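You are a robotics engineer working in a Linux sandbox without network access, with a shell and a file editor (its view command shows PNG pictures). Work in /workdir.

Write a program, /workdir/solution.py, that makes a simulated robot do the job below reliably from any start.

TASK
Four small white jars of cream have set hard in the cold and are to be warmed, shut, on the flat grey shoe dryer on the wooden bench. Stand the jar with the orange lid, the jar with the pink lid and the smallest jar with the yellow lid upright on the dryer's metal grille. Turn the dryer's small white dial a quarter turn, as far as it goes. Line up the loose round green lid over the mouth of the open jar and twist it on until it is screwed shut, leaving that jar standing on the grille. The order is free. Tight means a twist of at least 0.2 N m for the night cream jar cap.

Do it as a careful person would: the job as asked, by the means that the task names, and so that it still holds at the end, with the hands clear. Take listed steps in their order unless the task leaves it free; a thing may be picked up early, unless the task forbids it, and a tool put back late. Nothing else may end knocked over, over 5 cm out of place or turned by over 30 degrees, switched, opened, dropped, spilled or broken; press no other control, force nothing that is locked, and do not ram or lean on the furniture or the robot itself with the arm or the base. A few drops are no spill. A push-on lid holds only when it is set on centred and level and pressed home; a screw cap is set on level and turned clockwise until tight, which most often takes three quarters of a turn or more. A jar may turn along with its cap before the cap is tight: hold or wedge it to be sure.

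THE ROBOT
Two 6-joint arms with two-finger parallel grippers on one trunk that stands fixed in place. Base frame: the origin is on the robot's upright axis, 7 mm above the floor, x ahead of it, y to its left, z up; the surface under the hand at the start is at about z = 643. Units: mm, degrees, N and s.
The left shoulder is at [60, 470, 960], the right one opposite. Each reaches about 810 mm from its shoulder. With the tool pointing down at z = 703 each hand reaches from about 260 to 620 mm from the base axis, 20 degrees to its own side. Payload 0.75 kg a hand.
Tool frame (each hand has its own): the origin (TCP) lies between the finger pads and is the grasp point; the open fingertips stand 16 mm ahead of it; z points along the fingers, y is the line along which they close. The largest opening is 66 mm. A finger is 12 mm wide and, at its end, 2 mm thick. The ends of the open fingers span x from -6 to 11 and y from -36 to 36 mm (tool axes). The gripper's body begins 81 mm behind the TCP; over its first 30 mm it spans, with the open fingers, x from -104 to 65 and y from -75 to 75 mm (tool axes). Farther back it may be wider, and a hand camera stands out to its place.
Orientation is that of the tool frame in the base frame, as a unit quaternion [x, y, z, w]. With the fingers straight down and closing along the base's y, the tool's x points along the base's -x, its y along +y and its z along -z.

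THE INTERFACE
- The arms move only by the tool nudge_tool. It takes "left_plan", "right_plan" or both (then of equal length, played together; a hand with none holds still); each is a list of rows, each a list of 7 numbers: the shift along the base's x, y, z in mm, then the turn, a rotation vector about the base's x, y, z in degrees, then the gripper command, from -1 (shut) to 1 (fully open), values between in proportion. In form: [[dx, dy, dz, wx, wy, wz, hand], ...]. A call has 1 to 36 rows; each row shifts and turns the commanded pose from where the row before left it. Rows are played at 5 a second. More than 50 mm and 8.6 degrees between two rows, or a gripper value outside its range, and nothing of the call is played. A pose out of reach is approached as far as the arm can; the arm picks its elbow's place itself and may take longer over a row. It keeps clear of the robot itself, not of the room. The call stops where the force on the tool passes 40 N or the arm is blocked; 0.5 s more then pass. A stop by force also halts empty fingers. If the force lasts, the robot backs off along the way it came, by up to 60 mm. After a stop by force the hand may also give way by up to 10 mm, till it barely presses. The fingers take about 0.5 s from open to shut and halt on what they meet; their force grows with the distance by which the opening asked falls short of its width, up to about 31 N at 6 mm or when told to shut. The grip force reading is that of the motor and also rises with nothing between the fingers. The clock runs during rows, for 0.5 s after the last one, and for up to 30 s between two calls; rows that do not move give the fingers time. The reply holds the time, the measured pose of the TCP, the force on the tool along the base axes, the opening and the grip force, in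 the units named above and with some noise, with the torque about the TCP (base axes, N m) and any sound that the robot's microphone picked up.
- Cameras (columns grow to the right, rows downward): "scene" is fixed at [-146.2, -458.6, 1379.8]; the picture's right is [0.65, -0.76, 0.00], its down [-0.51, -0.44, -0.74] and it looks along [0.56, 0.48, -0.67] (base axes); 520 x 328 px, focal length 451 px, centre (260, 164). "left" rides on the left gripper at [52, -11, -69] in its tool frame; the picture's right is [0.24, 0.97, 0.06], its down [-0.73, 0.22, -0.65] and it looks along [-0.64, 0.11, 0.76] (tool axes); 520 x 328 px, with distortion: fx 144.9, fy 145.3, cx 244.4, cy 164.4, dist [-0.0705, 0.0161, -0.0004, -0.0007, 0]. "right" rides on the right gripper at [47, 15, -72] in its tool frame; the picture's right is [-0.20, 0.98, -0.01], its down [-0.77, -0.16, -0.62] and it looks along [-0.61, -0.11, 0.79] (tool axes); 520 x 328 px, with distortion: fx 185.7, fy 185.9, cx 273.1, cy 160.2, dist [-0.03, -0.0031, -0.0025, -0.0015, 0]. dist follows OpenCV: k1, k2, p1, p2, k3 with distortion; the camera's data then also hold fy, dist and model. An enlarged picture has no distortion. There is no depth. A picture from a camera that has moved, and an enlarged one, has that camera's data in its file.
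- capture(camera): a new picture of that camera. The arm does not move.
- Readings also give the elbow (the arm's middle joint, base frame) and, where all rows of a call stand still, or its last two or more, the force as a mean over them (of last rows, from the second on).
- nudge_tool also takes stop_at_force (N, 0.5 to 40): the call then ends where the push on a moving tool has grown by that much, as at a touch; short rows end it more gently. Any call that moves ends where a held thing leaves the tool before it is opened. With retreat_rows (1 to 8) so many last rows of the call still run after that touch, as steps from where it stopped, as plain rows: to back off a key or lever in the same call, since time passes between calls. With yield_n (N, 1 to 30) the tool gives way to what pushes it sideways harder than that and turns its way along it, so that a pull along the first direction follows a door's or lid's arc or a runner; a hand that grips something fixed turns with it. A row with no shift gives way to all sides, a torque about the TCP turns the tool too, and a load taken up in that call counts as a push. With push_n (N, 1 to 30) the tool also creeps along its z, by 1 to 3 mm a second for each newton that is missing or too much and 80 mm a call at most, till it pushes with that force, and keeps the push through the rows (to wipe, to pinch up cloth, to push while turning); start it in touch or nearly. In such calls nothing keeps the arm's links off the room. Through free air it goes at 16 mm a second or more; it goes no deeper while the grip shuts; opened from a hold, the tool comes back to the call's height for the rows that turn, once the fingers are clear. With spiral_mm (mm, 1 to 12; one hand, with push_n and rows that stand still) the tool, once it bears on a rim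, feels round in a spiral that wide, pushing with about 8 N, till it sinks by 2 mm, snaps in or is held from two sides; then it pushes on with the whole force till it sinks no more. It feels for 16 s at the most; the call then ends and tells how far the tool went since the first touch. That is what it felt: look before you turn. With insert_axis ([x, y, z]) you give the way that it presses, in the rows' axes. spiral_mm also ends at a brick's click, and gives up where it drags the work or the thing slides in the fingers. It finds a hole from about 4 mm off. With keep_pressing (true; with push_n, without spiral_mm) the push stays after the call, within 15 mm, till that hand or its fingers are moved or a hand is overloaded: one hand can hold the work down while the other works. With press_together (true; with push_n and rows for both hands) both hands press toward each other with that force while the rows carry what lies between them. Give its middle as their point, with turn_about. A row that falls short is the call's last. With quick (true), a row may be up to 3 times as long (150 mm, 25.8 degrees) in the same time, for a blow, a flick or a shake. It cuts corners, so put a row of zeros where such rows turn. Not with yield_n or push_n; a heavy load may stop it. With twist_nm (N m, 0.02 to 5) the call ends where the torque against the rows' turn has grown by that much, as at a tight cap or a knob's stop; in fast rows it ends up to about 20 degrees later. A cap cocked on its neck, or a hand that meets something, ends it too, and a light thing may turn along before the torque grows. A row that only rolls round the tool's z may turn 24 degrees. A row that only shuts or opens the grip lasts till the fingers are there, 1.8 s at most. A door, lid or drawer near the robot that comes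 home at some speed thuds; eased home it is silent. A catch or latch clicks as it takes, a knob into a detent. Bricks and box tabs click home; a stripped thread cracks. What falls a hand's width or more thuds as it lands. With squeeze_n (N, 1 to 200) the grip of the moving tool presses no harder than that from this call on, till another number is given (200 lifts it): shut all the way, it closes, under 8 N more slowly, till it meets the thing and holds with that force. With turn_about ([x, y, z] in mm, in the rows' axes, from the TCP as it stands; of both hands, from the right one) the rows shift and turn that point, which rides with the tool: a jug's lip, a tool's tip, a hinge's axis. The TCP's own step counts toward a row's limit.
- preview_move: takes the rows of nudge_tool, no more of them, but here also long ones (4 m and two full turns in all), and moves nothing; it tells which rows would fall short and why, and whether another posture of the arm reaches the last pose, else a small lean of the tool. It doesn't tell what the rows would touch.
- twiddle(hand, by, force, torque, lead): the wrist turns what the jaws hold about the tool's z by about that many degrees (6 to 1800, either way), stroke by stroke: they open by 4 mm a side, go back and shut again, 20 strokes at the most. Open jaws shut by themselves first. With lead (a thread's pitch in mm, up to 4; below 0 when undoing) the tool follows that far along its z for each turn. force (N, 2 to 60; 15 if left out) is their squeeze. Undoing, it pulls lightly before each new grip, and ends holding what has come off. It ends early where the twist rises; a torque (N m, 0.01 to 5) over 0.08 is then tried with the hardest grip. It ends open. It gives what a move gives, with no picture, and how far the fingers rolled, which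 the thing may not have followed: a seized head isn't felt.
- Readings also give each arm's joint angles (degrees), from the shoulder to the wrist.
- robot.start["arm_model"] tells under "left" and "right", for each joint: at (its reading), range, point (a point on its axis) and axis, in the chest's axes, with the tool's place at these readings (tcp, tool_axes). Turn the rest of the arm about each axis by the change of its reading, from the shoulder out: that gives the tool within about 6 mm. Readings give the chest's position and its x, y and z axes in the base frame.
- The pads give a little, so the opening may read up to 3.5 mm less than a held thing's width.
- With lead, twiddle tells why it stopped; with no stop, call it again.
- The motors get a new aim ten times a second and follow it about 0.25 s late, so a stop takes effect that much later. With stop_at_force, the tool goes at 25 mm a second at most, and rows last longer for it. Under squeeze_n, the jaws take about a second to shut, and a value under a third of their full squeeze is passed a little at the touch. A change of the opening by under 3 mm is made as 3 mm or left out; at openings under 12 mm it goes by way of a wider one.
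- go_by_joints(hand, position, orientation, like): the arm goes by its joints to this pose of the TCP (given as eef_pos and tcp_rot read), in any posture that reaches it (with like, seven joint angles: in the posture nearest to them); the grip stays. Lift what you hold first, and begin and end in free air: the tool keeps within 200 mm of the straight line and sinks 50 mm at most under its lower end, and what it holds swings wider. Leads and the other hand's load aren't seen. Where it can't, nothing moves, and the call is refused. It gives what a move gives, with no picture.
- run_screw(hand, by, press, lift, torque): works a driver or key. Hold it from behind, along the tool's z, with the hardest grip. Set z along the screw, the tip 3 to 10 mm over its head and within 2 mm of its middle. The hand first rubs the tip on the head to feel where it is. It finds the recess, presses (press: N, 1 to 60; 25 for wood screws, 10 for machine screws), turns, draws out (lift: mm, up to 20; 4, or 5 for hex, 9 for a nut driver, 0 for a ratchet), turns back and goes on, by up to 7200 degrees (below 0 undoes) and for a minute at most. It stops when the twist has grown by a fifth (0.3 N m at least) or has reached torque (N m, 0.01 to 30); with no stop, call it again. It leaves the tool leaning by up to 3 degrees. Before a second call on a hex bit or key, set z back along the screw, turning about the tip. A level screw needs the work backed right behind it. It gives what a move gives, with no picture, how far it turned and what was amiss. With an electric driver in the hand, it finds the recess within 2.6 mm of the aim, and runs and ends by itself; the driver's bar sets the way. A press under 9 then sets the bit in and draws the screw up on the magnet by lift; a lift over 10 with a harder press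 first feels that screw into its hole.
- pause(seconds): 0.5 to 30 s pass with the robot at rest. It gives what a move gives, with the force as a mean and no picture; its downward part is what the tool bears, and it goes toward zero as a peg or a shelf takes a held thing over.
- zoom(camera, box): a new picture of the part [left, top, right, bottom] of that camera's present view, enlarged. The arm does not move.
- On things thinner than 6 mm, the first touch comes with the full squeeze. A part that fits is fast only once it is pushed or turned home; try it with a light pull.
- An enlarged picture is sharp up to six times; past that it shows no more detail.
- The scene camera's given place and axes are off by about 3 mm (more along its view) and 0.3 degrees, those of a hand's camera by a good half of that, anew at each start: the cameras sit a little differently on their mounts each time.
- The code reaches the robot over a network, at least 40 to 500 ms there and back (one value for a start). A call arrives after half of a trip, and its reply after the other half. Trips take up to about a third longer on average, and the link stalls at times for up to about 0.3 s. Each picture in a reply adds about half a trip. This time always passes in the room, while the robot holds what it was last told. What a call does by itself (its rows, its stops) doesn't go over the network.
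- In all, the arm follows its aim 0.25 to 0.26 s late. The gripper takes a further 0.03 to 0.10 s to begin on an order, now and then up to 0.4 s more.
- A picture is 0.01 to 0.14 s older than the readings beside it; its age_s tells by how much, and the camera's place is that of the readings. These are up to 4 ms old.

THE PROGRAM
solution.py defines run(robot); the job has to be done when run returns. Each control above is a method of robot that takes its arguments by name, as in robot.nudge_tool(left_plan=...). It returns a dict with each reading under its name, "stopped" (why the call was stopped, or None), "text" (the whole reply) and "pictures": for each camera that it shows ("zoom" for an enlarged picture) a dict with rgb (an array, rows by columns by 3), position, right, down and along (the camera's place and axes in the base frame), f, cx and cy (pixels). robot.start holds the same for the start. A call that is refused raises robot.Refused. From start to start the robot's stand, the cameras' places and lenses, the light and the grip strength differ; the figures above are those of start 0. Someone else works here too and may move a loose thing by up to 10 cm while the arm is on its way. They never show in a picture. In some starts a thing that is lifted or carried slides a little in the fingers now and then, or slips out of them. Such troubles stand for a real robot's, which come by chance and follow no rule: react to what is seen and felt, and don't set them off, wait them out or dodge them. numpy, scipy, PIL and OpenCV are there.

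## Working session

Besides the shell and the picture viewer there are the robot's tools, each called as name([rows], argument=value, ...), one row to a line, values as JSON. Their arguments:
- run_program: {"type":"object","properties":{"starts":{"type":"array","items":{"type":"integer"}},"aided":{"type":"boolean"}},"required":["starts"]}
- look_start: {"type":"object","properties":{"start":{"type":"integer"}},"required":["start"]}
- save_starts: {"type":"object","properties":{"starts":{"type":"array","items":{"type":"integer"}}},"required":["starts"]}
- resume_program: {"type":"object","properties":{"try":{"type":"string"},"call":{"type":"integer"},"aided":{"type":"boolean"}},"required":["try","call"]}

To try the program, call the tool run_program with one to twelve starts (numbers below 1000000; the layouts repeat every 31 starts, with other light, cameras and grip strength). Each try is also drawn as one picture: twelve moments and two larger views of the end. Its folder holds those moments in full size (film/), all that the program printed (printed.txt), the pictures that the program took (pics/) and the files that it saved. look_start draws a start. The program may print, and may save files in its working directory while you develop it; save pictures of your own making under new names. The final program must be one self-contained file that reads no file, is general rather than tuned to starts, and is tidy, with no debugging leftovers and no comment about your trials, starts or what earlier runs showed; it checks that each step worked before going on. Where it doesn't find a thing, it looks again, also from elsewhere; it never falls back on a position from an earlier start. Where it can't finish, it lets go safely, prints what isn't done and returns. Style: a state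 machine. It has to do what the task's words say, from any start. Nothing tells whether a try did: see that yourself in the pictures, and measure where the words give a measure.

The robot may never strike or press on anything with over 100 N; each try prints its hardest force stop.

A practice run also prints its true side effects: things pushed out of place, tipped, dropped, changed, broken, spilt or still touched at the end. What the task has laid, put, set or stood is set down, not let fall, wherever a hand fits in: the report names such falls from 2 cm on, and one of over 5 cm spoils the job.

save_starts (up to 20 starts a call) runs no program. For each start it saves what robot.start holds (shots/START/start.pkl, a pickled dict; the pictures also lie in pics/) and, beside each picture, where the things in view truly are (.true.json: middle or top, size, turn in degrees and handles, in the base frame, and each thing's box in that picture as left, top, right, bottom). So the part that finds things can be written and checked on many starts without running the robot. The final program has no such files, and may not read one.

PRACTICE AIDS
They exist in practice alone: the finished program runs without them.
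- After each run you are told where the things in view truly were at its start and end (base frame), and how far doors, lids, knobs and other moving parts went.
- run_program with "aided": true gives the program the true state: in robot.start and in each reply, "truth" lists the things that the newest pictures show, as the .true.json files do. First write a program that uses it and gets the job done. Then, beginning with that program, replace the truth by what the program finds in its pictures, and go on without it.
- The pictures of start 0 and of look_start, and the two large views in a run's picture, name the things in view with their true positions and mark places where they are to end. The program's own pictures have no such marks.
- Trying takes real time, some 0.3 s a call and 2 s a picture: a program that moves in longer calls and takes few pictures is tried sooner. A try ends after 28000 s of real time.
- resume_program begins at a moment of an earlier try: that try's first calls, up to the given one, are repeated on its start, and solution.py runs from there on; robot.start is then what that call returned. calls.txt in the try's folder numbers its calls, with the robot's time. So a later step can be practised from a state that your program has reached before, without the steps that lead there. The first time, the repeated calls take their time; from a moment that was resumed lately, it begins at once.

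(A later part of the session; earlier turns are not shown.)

```bash
cd /workdir; cat src/c_job.py
```

```text
# --------------------------------------------------------------------------- whereabouts

Sighting = namedtuple("Sighting", "thing top score")
LEAST_SCORE = 0.25
MEASURED = 10.0


def apart(a, b):
    return np.linalg.norm((a - b)[..., :2], axis=-1)


def overlap(a, b):
    """Whether two things are the same, or one is a part of the other."""
    return any({a.name, b.name} <= {SHUT_JAR.name, part.name} for part in (LID, OPEN_JAR)) or a.name == b.name


def best_set(sightings):
    """The sightings that score most together, no two of them of one thing or at one place."""
    if not sightings:
        return []
    first, *rest = sightings
    others = [s for s in rest if not overlap(s.thing, first.thing) and apart(s.top, first.top) > 35.0]
    choices = [first, *best_set(others)], best_set(rest)
    return max(choices, key=lambda choice: sum(s.score - LEAST_SCORE for s in choice))


class Places(dict):
    """For each thing that stands about, where its top most likely is."""

    def __init__(self):
        super().__init__()
        self.sightings, self.mistakes, self.last = [], [], {}

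    def revise(self, outdated, new=()):
        self.sightings = [s for s in self.sightings if not outdated(s)] + list(new)
        self.clear()
        self.update({s.thing: s.top for s in best_set(self.sightings)})

    def accounts_for(self, thing):
        return any(overlap(thing, other) for other in self)

    def is_sure(self, thing):
        return any(overlap(thing, s.thing) and s.score == MEASURED for s in self.sightings)

    def remember(self, thing, top):
        """Note where a thing last was."""
        self.start_afresh(thing)
        self.last[thing] = top

    def remember_clear(self):
        """Note where the things are whose best sighting has no close rival."""
        for best in best_set(self.sightings):
            rivals = [s.score for s in self.sightings if s.thing is best.thing and s is not best]
            if best.score > max(rivals, default=LEAST_SCORE) + 0.2:
                self.last[best.thing] = best.top

    def surprise(self, thing, tops):
        """How unlikely each place is: far from where the thing last was, or searched in vain before."""
        changes = [np.interp(apart(tops, top), [110.0, 200.0], [0.0, 0.3]) + 0.35 * (other.name != thing.name)
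                   for other, top in self.last.items() if overlap(other, thing)]
        searched = [apart(tops, s.top) < 25.0 for s in self.mistakes if s.thing is thing]
        return np.min(changes or [0.0], 0) + 0.25 * np.sum(searched, 0)

    def sight(self, thing, tops, scores):
        """Take in a view's scores for the places of a thing, and keep its three best sightings."""
        scores = scores - self.surprise(thing, tops)
        found = [Sighting(thing, tops[i], scores[i]) for i in np.flatnonzero(scores > LEAST_SCORE)]
        kept = []
        for s in sorted(found + [s for s in self.sightings if s.thing is thing], key=lambda s: -s.score):
            if len(kept) < 3 and all(apart(s.top, better.top) > 35.0 for better in kept):
                kept.append(s)
        self.revise(lambda s: s.thing is thing, kept)

    def fix(self, thing, top):
        """Take in a place that was measured from close by."""
        self.remember(thing, top)
        self.assume(thing, top)

    def assume(self, thing, top):
        """Go by this place until it is looked at from close by."""
        self.revise(lambda s: overlap(s.thing, thing) or apart(s.top, top) <= 35.0, [Sighting(thing, top, MEASURED)])

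    def take(self, thing):
        """Strike out the thing's sightings, and return its place."""
        top = self[thing]
        self.revise(lambda s: overlap(s.thing, thing))
        return top

    def question(self, thing):
        """Let a measured place count as a faint sighting only."""
        faint = [s._replace(score=2 * LEAST_SCORE) for s in self.sightings if s.thing is thing]
        self.revise(lambda s: s.thing is thing, faint)

    def doubt(self, thing):
        """Strike out a place at which the thing was not found."""
        self.mistakes.append(Sighting(thing, self.take(thing), 0.0))

    def start_afresh(self, thing):
        """Forget all that speaks against any place of the thing."""
        self.mistakes = [s for s in self.mistakes if not overlap(s.thing, thing)]
        self.last = {other: place for other, place in self.last.items() if not overlap(other, thing)}


# ----------------------------------------------------------------------------------- job

Load = namedtuple("Load", "thing top axis origin")
Hold = namedtuple("Hold", "arm tilt anchor cost")
HAND = hand_points()
STRAIGHT = [(0, 0)]
LEANS = list(itertools.product((0, 8, 16, 20, 24, 28, 32, 36, 42, -10, -20, -30), (0, -10, 10, -20, 20)))
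SIDE_LEAN_COSTS = {45: 0, 55: 10, 36: 25, **{lean: 70 + abs(lean) for lean in range(-30, 21, 10)}}
LID_AXES = [UP, *(rot(slant * way) @ UP for slant in (9, 18, 27) for way in circle(UP, slant * 2 // 3))]
MOST_TRIES = 6
SCREW_STRETCH = 555.0  # from the shoulder to the wrist
LID_GRIP = 10.5  # how far the fingertips reach down the green lid's side
LID_INSIDE = 26.0
LEVELLING = (22, -5, -6.5), (15, -6, -7), (8, -7, -7.5), (3, -7, -8), (0, -6, -8)  # the hooked lid's slant, out, up
ON_THREAD = 61.2  # height of the green lid's top where its thread begins
TIGHT = 0.2
EDGE_MARGIN = 6.0
ROLL_TIP = FINGERTIP * UP  # between the fingertips, on the axis that the hand rolls round

SHUT_STEP = "screw the green lid on tight"
DIAL_STEP = "turn the dial as far as it goes"
JAR_STEPS = {f"stand {jar.name} on the grille": jar for jar in LYING}
STEPS = [SHUT_STEP, *JAR_STEPS, DIAL_STEP]


class State(Enum):
    SURVEY = auto()
    CHOOSE = auto()
    FREE_LID = auto()
    BRING_NEAR = auto()
    TAKE_LID = auto()
    TURN_LID_OVER = auto()
    SET_LID = auto()
    SCREW = auto()
    TIGHTEN = auto()
    LOOSEN = auto()
    CHECK_JAR = auto()
    TAKE_JAR = auto()
    TAKE_LYING_JAR = auto()
    LAY_JAR = auto()
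    STAND_JAR = auto()
    TURN_DIAL = auto()
    INSPECT = auto()
    RECOVER = auto()
    FINISH = auto()
    END = auto()


def stance(point, anchor, yaw, tilt=DOWN):
    """The pose of the hand that has its anchor (in the tool's frame) at the point."""
    R = rot([0, 0, yaw]) @ tilt
    return Pose(point - R @ anchor, R)


def side_grasp(middle, axis, lean, way, bank=0.0):
    """The pose that grips the lid of a lying jar, the hand leaning toward the lid's face. Way is 1 or -1."""
    tilt = rot([bank, 0, 0]) @ rot([0, lean, 0]) @ DOWN * [way, way, 1]
    return stance(middle, FINGERTIP - 11.0 * UP, heading(axis), tilt)


def drawn_back(arm, azimuth):
    """The pose of a hand that waits high up and near its shoulder."""
    return stance(arm.chain.shoulder + rot([0, 0, azimuth]) @ [230.0, 0.0, 30.0], np.zeros(3), azimuth)


def backed_off(pose, distance):
    return pose.moved(-distance * pose.R[:, 2])


def yaw_of(pose):
    return heading(pose.R[:, 1]) - 90.0


class Job:
    """The state machine. Each state is a method that returns the next state."""

    def __init__(self, robot):
        self.robot = robot
        readings = dict(robot.start)
        self.arms = [Arm(robot, name, readings) for name in ("left", "right")]
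        self.scene_lens = View(readings["pictures"]["scene"])
        self.dryer = self.scene_error = self.scene_cast = None
        self.arm = None
        self.load = None
        self.places = Places()
        self.home = None
        self.twists = []
        self.step = None
        self.done, self.inspected, self.upset = set(), set(), set()
        self.tries = Counter()

    def run(self):
        state = State.SURVEY
        while state is not State.END:
            try:
                state = getattr(self, state.name.lower())()
            except (Setback, ValueError, LookupError, self.robot.Refused) as trouble:
                print(f"{state.name}: {trouble}")
                self.tries[state] += 1
                state = self.after_setback(state)

    def after_setback(self, state):
        if state is State.FINISH:
            return State.END
        if state is State.SURVEY or state in (State.RECOVER, State.LAY_JAR) and self.load is not None:
            return state if self.tries[state] < MOST_TRIES else State.FINISH
        return State.CHOOSE if state is State.RECOVER else State.RECOVER

    # ------------------------------------------------------------------------ planning

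    def cans(self, skip=None):
        """The things that may stand about, as (top, radius)."""
        doubted = [(s.thing, s.top) for s in self.places.mistakes if not self.places.is_sure(s.thing)]
        things = [(DIAL, self.dryer.apply(DIAL_TOP)), *self.places.items(), *doubted]
        return [(top + UP * min(thing.radius, thing.length), max(thing.radius, thing.length))
                for thing, top in things if not (skip and thing.name == skip.name)]

    def shape(self):
        """Points on the working hand and on what it holds."""
        if self.load is None:
            return HAND
        thing, top, axis, _ = self.load
        return np.vstack([HAND, can_points(top, axis, thing.radius, thing.height)])

    def best_option(self, options, skip=None, lead=45.0):
        """Of the options (cost, arm, poses), the arm and first pose of the best one that is clear of the room.

        Lead is the way over which each pose is approached.
        """
        least, best = math.inf, None
        options = [(cost + max(map(arm.strain, poses)), arm, poses) for cost, arm, poses in options]
        for cost, arm, poses in sorted(options, key=lambda option: option[0]):
            if cost >= least:
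                break
            ends = [backed_off(pose, way) for pose in poses for way in (0.0, lead)]
            gap = clearances(ends, HAND, self.dryer, self.cans(skip)).min()
            cost += np.interp(gap, [0.0, 7.0, 18.0], [90.0, 28.0, 0.0], left=math.inf)
            if cost < least:
                cost += max(arm.cramp(end) for end in ends)
            if cost < least:
                least, best = cost, (arm, poses[0])
        if best is None:
            raise Setback("there is no clear way to bring a hand there")
        return best

    def plan(self, holds, spots, roll=0.0, **options):
        """The arm and pose that best bring a hold's anchor to a spot.

        Spots are (point, cost). Roll is the wanted yaw against the arm's heading.
        """
        choices = []
        for hold, (point, cost), turn in itertools.product(holds, spots, np.arange(-150.0, 151.0, 10.0)):
            pose = stance(point, hold.anchor, hold.arm.azimuth(point) + turn, hold.tilt)
            choices.append((hold.cost + cost + 0.05 * abs(turn - roll), hold.arm, [pose]))
        return self.best_option(choices, **options)

    def plan_over(self, arms, spots, anchors, leans=LEANS, goals=(), **options):
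        """Like plan, for an empty hand that leans as little as lets it reach one of the goals afterwards.

        The earlier anchors are preferred.
        """
        holds = []
        for arm, (lean, bank), (rank, anchor) in itertools.product(arms, leans, enumerate(anchors)):
            tilt = rot([bank, 0, 0]) @ rot([0, -lean, 0]) @ DOWN
            cost = 0.5 * abs(lean) + 2.5 * abs(bank) + 4.0 * (arm is not self.arm) + 25.0 * rank
            onward = min((0.5 * cost + arm.strain(stance(goal + UP * 100.0, anchor, arm.azimuth(goal), tilt))
                          for goal, cost in goals), default=0.0)
            holds.append(Hold(arm, tilt, anchor, cost + onward))
        return self.plan(holds, spots, **options)

    def free_spots(self, thing, near, pull):
        """Places on the grille with room for a thing; pull is the cost of each mm away from near."""
        cans = self.cans(thing)
        if self.home is not None and not overlap(thing, SHUT_JAR):
            cans.append((self.home, SHUT_JAR.radius))
        spots = self.dryer.apply(lattice(np.arange(-100.0, 101.0, 20.0), SLAT_V[1:-2] + 10.0, [0.0]))
        room = np.min([apart(spots, top) - radius for top, radius in cans], 0)
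        outlying = (apart(spots, self.dryer.p) - 70.0).clip(0)
        costs = pull * apart(spots, near) + 0.1 * outlying + 0.5 * (70.0 - room).clip(0)
        return list(zip(spots[room > 45.0], costs[room > 45.0]))

    def final_spots(self, jar, origin):
        """Where a jar may end up: the one with the green lid belongs where it first stood."""
        return self.free_spots(jar, self.home, 2.0) if jar is SHUT_JAR else self.free_spots(jar, origin, 0.05)

    def overreach(self, arm, point):
        """By how much a place on the grille is too far off for an arm to screw the lid on there."""
        return arm.stretch(stance(np.r_[point[:2], self.dryer.p[2] + 70.0], np.zeros(3), 0.0)) - SCREW_STRETCH

    def handy_spots(self, thing, near, arm):
        """Free places on the grille, those first over which an arm's hand can stand upright."""
        return [(point, cost + 2.0 * max(self.overreach(arm, point) + 20.0, 0.0))
                for point, cost in self.free_spots(thing, near, 0.3)]

    def nearer_arm(self, point):
        return min(self.arms, key=lambda arm: apart(arm.chain.shoulder, point))

    def can_stand(self):
        """Whether the hand leans little enough when its load is upright."""
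        return self.load.axis[2] < -0.5

    def upright(self):
        """The hand's tilt at which its load is upright, and the load's foot in the tool's frame."""
        thing, top, axis, _ = self.load
        return rot(swing(DOWN @ axis, UP)) @ DOWN, top - axis * thing.height

    # -------------------------------------------------------------------------- moving

    def travel(self, goal):
        """Bring the working hand to a pose, over everything in its way but no higher than needed."""
        arm, start, shape = self.arm, self.arm.pose(), self.shape()
        ways = []
        for height in np.arange(min(start.p[2], goal.p[2]), 1050.0, 10.0):
            high = [pose.moved(UP * max(height - pose.p[2], 0.0)) for pose in (start, goal)]
            first, last = arm.chain.inverse(high[0], arm.joints()), arm.chain.posture(high[1])
            if first is not None and last is not None:
                ways.append((clearances(arm.arc(first, last)[1], shape, self.dryer, self.cans()).min(), high, last))
                if ways[-1][0] > 20.0:
                    break
        gap, high, last = max(ways, key=lambda way: way[0], default=(0.0, None, None))
        if gap < 5.0:
            raise Setback("there is no clear way across")
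        if high[0].p[2] > start.p[2]:
            arm.glide(high[0], step=15.0)
            arm.settle(high[0], 5.0)
        arm.sweep(last)
        arm.settle(high[1], 4.0)
        if high[1].p[2] > goal.p[2]:
            arm.glide(goal, step=15.0)
        arm.settle(goal, 2.0)

    def park(self, arm, nth=0):
        """Draw an arm back to where it hides least of the bench from the scene camera."""
        bench = self.dryer.apply(lattice([-200, -100, 0, 100, 200, 300], [-120, 0, 100], [0]))
< truncated lines 340-648 >
...es[step] // 2 - 2 * (step in urgent))
        self.tries[self.step] += 1
        return {SHUT_STEP: State.FREE_LID, DIAL_STEP: State.TURN_DIAL}.get(self.step, State.CHECK_JAR)

    def free_lid(self):
        """If the lid lies askew on the jar, take it off by its two level sides and lay it on the grille."""
        self.search(LID)
        if SHUT_JAR not in self.places:
            return State.BRING_NEAR

        def look_from(arm, pose, reach, axes):
            self.approach(arm, pose, 40.0)
            fit = self.measure(SHUT_JAR, reach, axes)
            if not fit:
                raise Setback("the lid does not lie on the jar, as it seemed to")
            return fit

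        aside = self.plan_over(self.arms, [(self.places[SHUT_JAR], 0.0)], [(-80.0, 0.0, 15.0)], skip=SHUT_JAR)
        top, axis = look_from(*aside, 30.0, LID_AXES)
        if np.linalg.norm(swing(axis, UP)) < 6.0 and self.lid_height() < ON_THREAD + 2.5:
            return State.BRING_NEAR
        options, anchor = [], FINGERTIP - LID_GRIP * UP
        for arm, way, turn, lean in itertools.product(self.arms, (0.0, 180.0), *[range(-20, 21, 10)] * 2):
            grasp = stance(top, anchor, heading(axis) + way + turn, rot([0, lean, 0]) @ DOWN)
            options.append((abs(turn) + 2.0 * abs(lean) + 4.0 * (arm is not self.arm), arm, [grasp]))
        arm, grasp = self.best_option(options, SHUT_JAR)
        grasp = grasp.moved(look_from(arm, grasp, 8.0, [axis])[0] - top)
        arm.settle(backed_off(grasp, 20.0))
        self.close_on(LID, grasp)
        self.places.fix(LID, self.places[SHUT_JAR])
        self.lift(LID, axis)
        self.places.assume(OPEN_JAR, np.r_[top[:2] - 25.0 * axis[:2], self.dryer.p[2] + OPEN_JAR.height])
        self.stand(self.handy_spots(LID, top, self.nearer_arm(top)))
        return State.BRING_NEAR

    def bring_near(self):
        """Move the open jar and its lid, if need be, to where one hand can stand upright over both."""
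        things = (SHUT_JAR,) if SHUT_JAR in self.places else (OPEN_JAR, LID)
        arm = self.nearer_arm(self.find(things[-1]))
        self.use(arm)

        def awkward(thing):
            return self.overreach(arm, self.find(thing)) > 0.0 or not self.on_grille(thing, EDGE_MARGIN)

        for thing in things:
            if awkward(thing) and not self.places.is_sure(thing):
                self.hover(thing, self.arms)
            if awkward(thing):
                spots = self.handy_spots(thing, self.places[thing], arm)
                self.grip(thing, self.arms, goals=spots)
                self.lift(thing)
                self.stand(spots)
        self.use(arm)
        return State.TAKE_LID if LID in things else State.TIGHTEN

    def take_lid(self):
        arm = self.arm
        self.grip(LID, [arm], leans=STRAIGHT)
        view = arm.zoom(cube(self.places[LID], LID.radius))
        if view and is_upturned(view, arm.camera(), self.places[LID]):
            self.let_go()
            return State.TURN_LID_OVER
        self.lift(LID)
        return State.SET_LID

    def turn_lid_over(self):
        """Take the upturned lid aslant, stand it on its rim, and ease it over between loose fingers."""
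        self.grip(LID, self.arms, leans=[(36, 0)])
        self.lift(LID)
        arm, (_, top, axis, origin) = self.arm, self.load
        spots = [(point + UP * (LID.radius + 12.0), cost) for point, cost in self.free_spots(LID, origin, 0.05)]
        pose = self.plan([Hold(arm, rot([0, 40.0, 0]) @ DOWN, top + LID.radius * axis, 0.0)], spots)[1]
        self.travel(pose.moved(UP * 10.0))
        self.register()
        arm.lower(14.0, 40.0)
        arm.set_opening(0.0, squeeze_n=6)
        start, way = arm.pose(), unit(pose.R @ axis * [1, 1, 0])
        for angle in np.radians([20.0, 40.0, 60.0]):
            arm.glide(start.moved(LID.radius * (way * 1.3 * math.sin(angle) + UP * (math.cos(angle) - 1))), step=3.0)
        self.places.fix(LID, np.r_[arm.pose().apply(top)[:2], self.dryer.p[2] + LID.height])
        self.let_go()
        return State.CHOOSE

    def set_lid(self):
        """Hook the slanted lid behind the jar's neck, which centres the jar in it, and level it."""
        arm, mouth = self.arm, self.find(OPEN_JAR)
        yaw = arm.azimuth(mouth) + 90.0

        def hooked(way, slant, out, up):
            tilt, foot = self.upright()
            side = way * rot([0, 0, yaw])[:, 1]
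            level = stance(mouth, foot, yaw, tilt)
            return level.moved(out * side + up * UP, slant * np.cross(UP, side), mouth + LID_INSIDE * side)

        def lookout(turn):
            pose = hooked(1.0, 0.0, 0.0, 16.0).moved(-88.0 * rot([0, 0, yaw])[:, 0]).moved(turn=UP * turn, about=mouth)
            return 0.2 * apart(pose.p, self.dryer.p) + 0.15 * abs(turn), arm, [pose]

        way = min((1.0, -1.0), key=lambda way: sum(rate(hooked(way, 22.0, 8.0, 0.0)) - way
                                                   for rate in (arm.cramp, arm.strain)))
        self.approach(*self.best_option([lookout(turn) for turn in range(-90, 46, 15)], lead=0.0), 0.0)
        if not self.measure(OPEN_JAR, 30.0) or apart(self.places[OPEN_JAR], mouth) > 25.0:
            raise Setback("the open jar is not where it was")
        mouth = self.places[OPEN_JAR]
        self.check_load()
        arm.glide(hooked(way, 0.0, 2.0, 12.0))
        self.register()
        arm.settle(hooked(way, 0.0, 3.0, 6.0), 1.5)
        arm.glide(hooked(way, 12.0, 8.0, 1.0), step=4.0, turn_step=4.0)
        arm.settle(hooked(way, 22.0, 8.0, -6.0), 1.2)
        for waypoint in LEVELLING:
            arm.glide(hooked(way, *waypoint), step=2.0, turn_step=2.0)
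            if arm.read("force")[2] > 13.0:
                break
        for force in (6.0, 10.0):
            arm.bear(force)
        self.register()
        self.check_load()
        if OPEN_JAR.height < self.dryer.local(arm.pose().apply(self.load.top))[2] < ON_THREAD + 2.3:
            return State.SCREW
        self.tries[State.SET_LID] += 1
        if self.tries[State.SET_LID] % 4 == 3:
            raise Setback("the lid does not go over the neck")
        return State.SET_LID

    def turn_lid(self, turn):
        """Roll the gripped lid clockwise, bearing on it lightly so that the jar stays."""
        arm, start = self.arm, self.arm.pose()
        for _ in range(8):
            arm.bear(12.0 if start.p[2] - arm.pose().p[2] < 6.0 else 6.0, turn / 8)
        arm.bear(0.0)

    def screw(self):
        self.places.fix(SHUT_JAR, self.arm.pose().apply(self.load.top))
        self.load, self.twists = None, []
        self.turn_lid(240.0)
        self.let_go()
        return State.TIGHTEN

    def stroke(self, pose, turn):
        """Hold the jar down with the fingertips on its lid, and turn them step by step. Returns the twists."""
        arm, twists, force = self.arm, [], 28.0 if len(self.twists) < 20 else 32.0
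        arm.set_opening(45.0)
        try:
            arm.glide(pose, step=3.0)
            arm.bear(10.0)
            posture, start, at_rest = arm.joints(), arm.pose(), []
            for share in (0.65, 0.9, 0.95):
                arm.bear(share * force, hold=posture)
                at_rest.append(arm.twist())
            while len(twists) < 6 and apart(arm.pose().p, start.p) < 7.0:
                arm.bear(force, turn, posture)
                twists.append(arm.twist() - np.mean(at_rest[1:]))
            for force in (0.0, -5.0):
                arm.bear(force)
        except Setback as trouble:
            print(f"a stroke ends early: {trouble}")
        arm.settle(pose.moved(UP * 14.0), 4.0)
        self.let_go(20.0)
        return twists

    def tighten(self):
        """Twist the lid, a stroke at a time, until it takes enough to drag the held-down jar round."""
        pose = self.hover(SHUT_JAR, self.arms, tip=ROLL_TIP, leans=STRAIGHT, roll=40.0)
        if self.lid_height() > ON_THREAD + 2.5:
            raise Setback("the lid lies askew on the jar")
        if len(self.twists) >= 10 and np.mean(self.twists[-8:]) >= TIGHT + 0.02:
            if self.lid_height() > SHUT_JAR.height + 2.2:
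                return State.LOOSEN
            print(f"the lid takes a twist of {np.mean(self.twists[-8:]):.2f} N m")
            self.done.add(self.step)
            return State.CHOOSE
        if not self.on_grille(SHUT_JAR, EDGE_MARGIN):
            raise Setback("the jar has wandered to the grille's edge")
        self.tries[State.TIGHTEN] += 1
        if self.tries[State.TIGHTEN] % 10 == 9:
            raise Setback("the lid is not surely tight")
        self.twists += self.stroke(pose, 12.0)[1:]
        return State.TIGHTEN

    def loosen(self):
        """Undo a lid that has bound before it was down, so that it can find its thread."""
        for _ in range(3):
            self.stroke(self.hover(SHUT_JAR, self.arms, tip=ROLL_TIP, leans=STRAIGHT, roll=-40.0), -12.0)
        self.twists = []
        return State.TIGHTEN

    def check_jar(self):
        """See whether the jar lies on its side, or has been set down in its place already."""
        jar = JAR_STEPS[self.step]
        self.search(jar)
        if LYING[jar] in self.places:
            return State.TAKE_LYING_JAR
        if jar not in self.upset and self.in_place(jar) and not self.places.is_sure(jar):
            self.hover(jar, self.arms)
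        if jar in self.upset or not self.in_place(jar):
            return State.TAKE_JAR
        self.done.add(self.step)
        return State.CHOOSE

    def take_jar(self):
        jar = JAR_STEPS[self.step]
        self.grip(jar, self.arms, goals=self.final_spots(jar, self.find(jar)))
        self.lift(jar)
        return State.STAND_JAR

    def take_lying_jar(self):
        """Take a jar on its side by its lid: aslant, so that it can be stood up, or else from above."""
        jar = JAR_STEPS[self.step]
        thing = LYING[jar]

        def look_from(arm, pose, axis=None):
            self.approach(arm, pose, 55.0)
            return self.measure_lying(thing, axis)

        over = self.plan_over(self.arms, [(self.places[thing], 0.0)], [(0.0, 0.0, 50.0)], skip=thing)
        planned, axis = look_from(*over)
        manners = itertools.product(self.arms, SIDE_LEAN_COSTS.items(), (1, -1), range(-30, 31, 10))
        arm, grasp = self.best_option([(cost + abs(bank), arm, [side_grasp(planned, axis, lean, way, bank)])
                                       for arm, (lean, cost), way, bank in manners], thing)
        middle = look_from(arm, grasp, axis)[0]
        grasp = grasp.moved(middle - planned)
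        if apart(middle, planned) > 10.0:
            raise Setback(f"{jar.name} does not lie still")
        arm.settle(backed_off(grasp, 25.0))
        self.close_on(jar, grasp)
        self.places.fix(jar, middle + axis * LID.height / 2)
        self.lift(jar, axis)
        return State.STAND_JAR if self.can_stand() else State.LAY_JAR

    def lay_jar(self):
        """Lay the held jar on the grille, turned so that it can be taken aslant."""
        arm, (jar, top, axis, _) = self.arm, self.load
        tilt, centre = rot(swing(DOWN @ axis, DOWN @ axis * [1, 1, 0])) @ DOWN, top - axis * jar.height / 2
        spots, options = self.free_spots(jar, self.dryer.p, 0.2), []
        for (point, cost), yaw, way in itertools.product(spots, range(0, 360, 15), (1, -1)):
            pose = stance(point + UP * jar.radius, centre, yaw, tilt)
            options.append((cost, arm, [pose, side_grasp(pose.apply(top), pose.R @ axis, 50.0, way)]))
        pose = self.best_option(options)[1]
        self.travel(pose.moved(UP * 25.0))
        self.register()
        arm.settle(pose.moved(UP * 8.0), 1.5)
        arm.lower(10.0, 30.0)
        self.places.fix(LYING[jar], pose.apply(top))
        self.let_go()
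        return State.CHOOSE

    def stand_jar(self):
        jar = self.load.thing
        self.stand(self.final_spots(jar, self.load.origin))
        if not self.in_place(jar):
            raise Setback(f"{jar.name} does not stand in its place on the grille")
        self.done.add(self.step)
        return State.CHOOSE

    def turn_dial(self):
        top = self.dryer.apply(DIAL_TOP)
        anchor = FINGERTIP - 11.0 * UP
        arm, pose = self.plan_over(self.arms, [(top, 0.0)], [anchor], leans=STRAIGHT, skip=DIAL, roll=60.0)
        self.approach(arm, pose, 45.0)
        top, angle = self.read_dial(top)
        pose = stance(top, anchor, yaw_of(pose))
        arm.settle(backed_off(pose, 18.0))
        arm.settle(pose, 1.2, tries=4)
        width = arm.set_opening(0.0, squeeze_n=14)
        if abs(width - 2 * DIAL.radius) > 6.0:
            raise Setback("the fingers have not got the dial")
        top = arm.pose().apply(anchor)
        turns = np.arange(3.0, 90.0 - angle + 19.0, 3.0)
        arm.follow(arm.line([stance(top, anchor, yaw_of(pose) - turn) for turn in turns]), twist_nm=0.6)
        self.let_go()
        self.travel(backed_off(pose, 45.0))
        angle = self.read_dial(top)[1]
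        print(f"the dial stands at {angle:.0f} degrees")
        if not 89.0 - self.tries[DIAL_STEP] < angle < 100.0:
            raise Setback("the dial has not gone all the way")
        self.done.add(self.step)
        return State.CHOOSE

    def inspect(self):
        """With the hands clear, take up again each jar that the scene camera doesn't show where it was put."""
        steps = self.done - self.inspected
        self.inspected |= steps
        if self.arm is not None:
            self.park(self.arm)
        scene = self.read_scene()
        for step in steps & JAR_STEPS.keys():
            jar = JAR_STEPS[step]
            if jar not in self.places or place_scores(*scene, jar, cube(self.places[jar], 4.0)).max() < 0.4:
                self.places.question(jar)
                self.done.remove(step)
                self.tries[step] = 0
        return State.CHOOSE

    def recover(self):
        """Empty the hand: what it holds goes back to where it was taken from, or onto the grille."""
        if self.load is not None:
            self.check_load()
            if not self.can_stand():
                return State.LAY_JAR
            thing, origin = self.load.thing, self.load.origin
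            back = [] if thing in self.upset else [(origin, 20.0 * self.tries[State.RECOVER] - 30.0)]
            self.stand(back + self.free_spots(thing, origin, 0.05))
        elif self.arm is not None:
            gap = clearances([self.arm.pose()], HAND, self.dryer, self.cans())[0]
            self.let_go(45.0 if gap < 15.0 else 0.0)
        return State.CHOOSE

    def finish(self):
        for step in STEPS:
            if step not in self.done:
                print(f"Not done: {step}")
        if self.load is not None:
            self.arm.lower(8.0, 200.0)
            self.let_go()
        if self.arm is not None:
            self.park(self.arm)
        return State.END


def run(robot):
    Job(robot).run()
```

```bash
cd /workdir; sed -n 336,652p src/c_job.py
```

```text
    def park(self, arm, nth=0):
        """Draw an arm back to where it hides least of the bench from the scene camera."""
        bench = self.dryer.apply(lattice([-200, -100, 0, 100, 200, 300], [-120, 0, 100], [0]))
        inward = -np.sign(arm.chain.shoulder[1])
        options = []
        for azimuth in inward * np.array([-25.0, 0.0, 30.0, 60.0, 90.0]):
            pose = drawn_back(arm, azimuth)
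            gaps = arm.chain.sight_gaps(arm.chain.posture(pose), self.scene_lens.pose.p, bench)
            if clearances([pose], HAND, self.dryer, [])[0] > 10.0:
                options.append(((130.0 - gaps).clip(0).sum() + abs(azimuth - arm.azimuth(arm.pose().p)), pose))
        if options:
            self.arm = arm
            self.travel(sorted(options, key=lambda option: option[0])[nth % len(options)][1])
        self.arm = None

    def use(self, arm):
        """Make this the working arm, with the other one out of its way."""
        if self.arm not in (None, arm):
            self.park(self.arm)
        self.arm = arm
        if arm.cast is None:
            self.calibrate()

    def approach(self, arm, pose, distance):
        """Make an arm the working one, and bring its hand to so far short of a pose."""
        self.use(arm)
        self.travel(backed_off(pose, distance))
        self.register()

    def grip(self, thing, arms, **options):
        """Close the fingers round an upright thing, well down its side if there is room."""
        depths, sinks = ([LID_GRIP], [0.0]) if thing is LID else ([19.0, 10.0], [min(thing.height - 26.0, 15.0), 0.0])
        self.close_on(thing, self.hover(thing, arms, depths, sinks, **options))

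    def close_on(self, thing, grasp):
        self.arm.glide(grasp, step=6.0)
        self.arm.settle(grasp, 1.5, tries=3)
        if not -6.5 < self.arm.set_opening(0.0, squeeze_n=200) - 2 * thing.radius < 2.0:
            raise Setback(f"the fingers have not got {thing.name}")

    def lift(self, thing, axis=UP):
        """Take up the gripped thing as the load."""
        hand, top = self.arm.pose(), self.places.take(thing)
        self.load = Load(thing, hand.local(top) * [1, 0, 1], axis @ hand.R, top - axis * thing.height)
        self.arm.glide(hand.moved(UP * 20.0), step=8.0)
        self.check_load()

    def stand(self, spots):
        """Set the load down, upright, on one of the spots, and see that it stands there."""
        arm, thing = self.arm, self.load.thing
        tilt, foot = self.upright()
        raised = [(point + UP * 10.0, cost) for point, cost in spots]
        pose = self.plan([Hold(arm, tilt, foot, 0.0)], raised, lead=25.0)[1]
        spot, yaw = pose.apply(foot) - UP * 10.0, heading((pose.R @ tilt.T)[:, 0])
        self.travel(pose.moved(UP * (25.0 if thing is OPEN_JAR else 15.0)))
        self.register()
        height, stride = (8.0, 12.0) if self.check_load() else (35.0, 6.0)
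        tilt, foot = self.upright()
        arm.settle(stance(spot + UP * height, foot, yaw, tilt), 1.5)
        arm.lower(stride, height + 22.0)
        self.places.fix(thing, np.r_[arm.pose().apply(foot)[:2], spot[2] + thing.height])
        self.let_go()
        if not self.measure(thing, 14.0):
            raise Setback(f"{thing.name} is not seen where it was set down")
        self.upset.discard(thing)

    def let_go(self, distance=45.0):
        self.load = None
        self.arm.set_opening(FULL_OPENING)
        self.arm.glide(backed_off(self.arm.pose(), distance), step=12.0)

    # ------------------------------------------------------------------------- looking

    def scene_view(self):
        lens = self.scene_lens
        px = lens.project(self.dryer.apply(lattice([-260, 380], [-190, 170], [BENCH, 60])), lens.pose)
        return zoom_on(self.robot, "scene", px, lens) or capture(self.robot, "scene")

    def read_scene(self):
        """Note where the scene camera shows the things. Returns its view, its pose and its colour cast."""
        view = self.scene_view()
        scene = view, self.scene_error @ view.pose, self.scene_cast
        self.note_things(*scene)
        return scene

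    def standing_places(self, thing):
        """Where the top of the thing can be, and how unlikely each place is."""
        places = lattice(*(np.arange(*span, 3.0) for span in BENCH_SPANS), [0.0])
        on_dryer = (np.abs(places[:, 0] - 35.0) < 185.0) & (np.abs(places[:, 1]) < 160.0)
        places[:, 2] = np.where(on_dryer, 0.0, BENCH) + thing.height
        possible = ~on_dryer | (places[:, 0] < 150.0 - 0.8 * thing.radius)
        doubt = 0.25 * (on_dryer == (thing in BENCH_JARS)) * (thing in THINGS and thing not in self.upset)
        return self.dryer.apply(places[possible]), doubt[possible]

    def note_things(self, view, camera, cast):
        """Note where a view seems to show the things that are neither held nor measured."""
        for thing in (*THINGS, *(LYING[jar] for jar in self.upset if jar in LYING)):
            if not self.places.is_sure(thing) and not (self.load and overlap(thing, self.load.thing)):
                tops, doubt = self.standing_places(thing)
                scores = place_scores(view, camera, cast, thing, tops)
                likely = np.argsort(-scores)[:2000]
                if thing is OPEN_JAR:  # the arms and the floor are as grey as its foil
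                    scores[likely] *= paleness(view, camera, cast, tops[likely])
                elif thing is YELLOW:  # toys and buckets are as yellow
                    scores[likely] *= flatness(view, camera, thing, tops[likely])
                self.places.sight(thing, tops, scores - doubt)

    def look_round(self):
        self.note_things(self.arm.capture(), self.arm.camera(), self.arm.cast)
        self.read_scene()

    def search(self, thing):
        """Look for a thing as long as it is missing: with the scene camera, then from over the bench."""
        if not self.places.accounts_for(thing):
            if self.arm is not None and self.load is None:
                self.park(self.arm)
            self.read_scene()
        lookouts = [(300, -70, BENCH), (-200, -70, BENCH), (0, -60, 0), (320, 60, BENCH), (-200, 70, BENCH), (0, 70, 0)]
        lookouts.sort(key=lambda lookout: lookout[2] == BENCH and thing not in BENCH_JARS)
        for lookout in self.dryer.apply(lookouts):
            if self.places.accounts_for(thing):
                break
            try:
                arm, pose = self.plan_over([self.arm] if self.load else self.arms, [(lookout, 0.0)],
                                           [(-40.0, 0.0, 190.0)], lead=0.0)
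            except Setback:
                continue
            self.use(arm)
            self.travel(pose)
            self.look_round()

    def find(self, thing):
        """The rough place of a thing's top."""
        self.search(thing)
        if thing not in self.places:
            self.places.start_afresh(thing)
            raise Setback(f"{thing.name} is not to be seen")
        return self.places[thing]

    def calibrate(self):
        """Learn how the working hand's camera sits and where the hand truly is, over the grille."""
        arm = self.arm
        spots = [(self.dryer.apply([u, v, 0.0]), 0.1 * math.hypot(u, v + 20)) for u in (-60, 0, 60) for v in (-70, -20)]
        for roll in (0.0, 50.0, -50.0, 100.0):
            self.travel(self.plan_over([arm], spots, [(-42.0, 0.0, 110.0)], roll=roll, lead=0.0)[1])
            close = arm.zoom(arm.pose().apply(lattice([-14, 20], [-48, 48], [-8, 22])))
            mount = close and fit_mount(close, arm.read_mount, float(arm.read("width")))
            if not mount:
                continue
            arm.mount, view, hand = mount, arm.capture(), self.dryer.inv() @ arm.pose()
            fit = search_grille(view, hand @ mount, hand.p, np.array([20.0] * 3 + [4.0] * 3), 8.0, 40.0)
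            if fit and fit[1] > 80 and fit[2] > 4:
                arm.cast, arm.zoom_cast = colour_cast(view, fit[0]), colour_cast(close, fit[0])
                cameras = [self.dryer @ fit[0].moved([0.0, SLAT_PITCH * slats, 0.0]) for slats in range(-2, 3)]
                arm.correct(max(cameras, key=lambda camera: self.agreement(view, camera)) @ mount.inv())
                return
        raise Setback("the hand's camera does not make out the fingers and the grille")

    def agreement(self, view, camera):
        """How well a pose of the hand's camera agrees with its readings and with the lids in its view."""
        scores = [place_scores(view, camera, self.arm.cast, thing, cube(top, 3.0)).max()
                  for thing, top in self.places.items() if thing is not OPEN_JAR and not thing.length]
        hand = camera @ self.arm.mount.inv()
        return sum(score for score in scores if score > 0.3) - (apart(hand.p, self.arm.read_pose().p) / 22.0) ** 2

    def register(self):
        """Bring the hand's true pose up to date, if it is over the grille."""
        arm, hand = self.arm, self.dryer.inv() @ self.arm.pose()
        fit = abs(hand.p[0]) < 230.0 and fit_grille(arm.capture(), hand @ arm.mount, hand.p, np.repeat([2.0, 0.5], 3))
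        if fit and fit[1] > 50:
            seen = fit[0] @ arm.mount.inv()
            u, v, z = seen.p - hand.p
            false_ends = abs(u) > 4.0
            if max(abs(v), abs(z)) < 8.0:
                arm.correct(self.dryer @ seen.moved([-u * false_ends, 0.0, 0.0]))

    def measure(self, thing, reach, axes=(UP,)):
        """The top and axis of a standing thing, from close by. None if it isn't within reach of its place."""
        arm, guess = self.arm, self.places[thing]
        view = arm.zoom(guess + lattice(*[[-thing.radius - reach, thing.radius + reach]] * 2, [-20.0, 5.0]))
        fit = view and locate(view, arm.camera(), arm.zoom_cast, thing, guess, reach, axes)
        if fit:
            self.places.fix(thing, fit[0])
            self.note_home()
        else:
            self.places.doubt(thing)
            self.upset.add(thing)
            self.look_round()
        return fit

    def measure_lying(self, thing, axis=None):
        """The middle of the lid and the axis of a jar on its side, from close by."""
        arm, middle = self.arm, self.places[thing]
        middles = middle + lattice(*[np.arange(-40.0, 41.0, 2.0)] * 2, [0.0])
        view = arm.capture()
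        scores = place_scores(view, arm.camera(), arm.cast, thing, middles)
        if scores.max() < 0.33:
            self.places.doubt(thing)
            raise Setback(f"{thing.name} does not lie where it seemed to")
        _, middle, axis = fit_lying(view, arm.camera(), thing, middles[scores.argmax()], axis)
        self.places.fix(thing, middle)
        return middle, axis

    def hover(self, thing, arms, depths=(0.0,), sinks=(0.0,), tip=FINGERTIP, **options):
        """Line the open hand up just short of a thing, and return the pose at which it is to take hold.

        There the hand aims at one of the sinks below the thing's top, and its tip goes one of the depths past that.
        """
        spare = UP * max(10.0 - thing.height + depths[0] + sinks[0], 0.0)
        anchors = [tip - UP * depth for depth in depths]
        for _ in range(5):
            top = self.find(thing)
            spots = [(top + spare - UP * sink, 20.0 * rank) for rank, sink in enumerate(sinks)]
            try:
                arm, pose = self.plan_over(arms, spots, anchors, skip=thing, **options)
            except Setback:
                if self.places.is_sure(thing):
                    raise
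                self.places.doubt(thing)
                continue
            pose = pose.moved(-spare)
            depth = FINGERTIP[2] - pose.local(top)[2]
            self.approach(arm, pose, max(depth + 43.0, 62.0))
            if self.measure(thing, 30.0) and apart(self.places[thing], top) < 8.0:
                arm.settle(backed_off(pose.moved(self.places[thing] - top), depth + 12.0), 1.5)
                if self.measure(thing, 8.0):
                    pose = pose.moved(self.places[thing] - top)
                    arm.settle(backed_off(pose, depth + 6.0))
                    return pose
        raise Setback(f"{thing.name} is not where it seemed to be")

    def read_dial(self, top):
        """The middle of the dial's top, and how far it is turned from off."""
        view = self.arm.zoom(cube(top, 32.0))
        fit = view and fit_dial(view, self.arm.camera(), top)
        if not fit:
            raise Setback("the dial is not made out")
        return fit[0], wrap(90.0 - heading(fit[1] @ self.dryer.R))

    def check_load(self):
        """Make sure that the load is still in the fingers. Returns whether it is seen how it sits there."""
        arm, hand, (thing, top, axis, origin) = self.arm, self.arm.pose(), self.load
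        if arm.read("width") < 2 * thing.radius - 12.0:
            self.note_fall(thing, hand.apply(top))
            self.let_go(0.0)
            raise Setback(f"{thing.name} has slipped out")
        if thing is OPEN_JAR or unit(arm.mount.p - top) @ axis < 0.2:
            return False
        slid = hand.apply(top) - np.outer([0.0, 7.0, 14.0, 21.0], UP)
        view = arm.zoom(hand.apply(cube(top, thing.radius + 10.0)))
        fit = view and fit_lid(view, arm.camera(), thing, slid, [hand.R @ axis], 9.0, 10.0)
        if fit:
            tilted = np.linalg.norm(swing(axis, fit[1] @ hand.R)) > 3.0
            self.load = Load(thing, hand.local(fit[0]), fit[1] @ hand.R if tilted else axis, origin)
        return bool(fit)

    def note_fall(self, thing, point):
        self.upset.add(thing)
        self.places.remember(thing, point)
        if thing is LID and OPEN_JAR in self.places and apart(self.places[OPEN_JAR], point) < 15.0:
            self.places.assume(SHUT_JAR, self.places[OPEN_JAR] + UP * 9.0)

    def note_home(self):
        """Note where the jar that is to be shut first stood, as soon as that is known."""
        top = self.places.last.get(OPEN_JAR, self.places.last.get(SHUT_JAR))
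        if self.home is None and top is not None:
            u, v, _ = self.dryer.local(top).clip(-110.0, 110.0)
            self.home = self.dryer.apply([u, v, SHUT_JAR.height])

    def on_grille(self, thing, margin=0.0):
        u, v, z = self.dryer.local(self.places[thing])
        return max(abs(u) - 140.0, abs(v) - 150.0) < -thing.radius - margin and abs(z - thing.height) < 9.0

    def in_place(self, jar):
        if jar not in self.places or not self.on_grille(jar):
            return False
        return jar is not SHUT_JAR or apart(self.places[jar], self.home) < 32.0

    def lid_height(self):
        return self.dryer.local(self.places[SHUT_JAR])[2]

    # -------------------------------------------------------------------------- states

    def survey(self):
        """Find the dryer with the scene camera: roughly, and then exactly with the arms out of the way."""
        self.dryer = spot_dryer(capture(self.robot, "scene")) or self.dryer
        if self.dryer is None:
            for arm in self.arms:
                arm.glide(drawn_back(arm, arm.azimuth(arm.pose().p) / 2))
            raise Setback("the dryer is not to be seen")
        for arm in self.arms:
            self.park(arm, self.tries[State.SURVEY])
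        view, prior = self.scene_view(), np.array([30.0, 30.0, 30.0, 0.1, 0.1, 10.0])
        fit = search_grille(view, self.dryer.inv() @ view.pose, np.zeros(3), prior, 0.0, 90.0)
        if not fit:
            raise Setback("the grille's slats are not made out")
        camera = fit[0].moved([0.0, -SLAT_PITCH * miscount(view, fit[0]), 0.0])
        seen = view.pose @ camera.inv()
        self.dryer = Pose(seen.p, rot([0, 0, heading(seen.R[:, 0])]))
        self.scene_error, self.scene_cast = self.dryer @ camera @ view.pose.inv(), colour_cast(view, camera)
        self.read_scene()
        self.places.remember_clear()
        self.note_home()
        return State.CHOOSE

    def choose(self):
        open_steps = [step for step in STEPS if step not in self.done and self.tries[step] < MOST_TRIES
                      and (SHUT_STEP in self.done or JAR_STEPS.get(step) is not SHUT_JAR)]
        if not open_steps:
            return State.FINISH if self.done <= self.inspected else State.INSPECT
        urgent = [step for step, jar in JAR_STEPS.items() if LYING[jar] in self.places]
        self.step = min(open_steps, key=lambda step: self.tries[step] // 2 - 2 * (step in urgent))
        self.tries[self.step] += 1
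        return {SHUT_STEP: State.FREE_LID, DIAL_STEP: State.TURN_DIAL}.get(self.step, State.CHECK_JAR)

    def free_lid(self):
```

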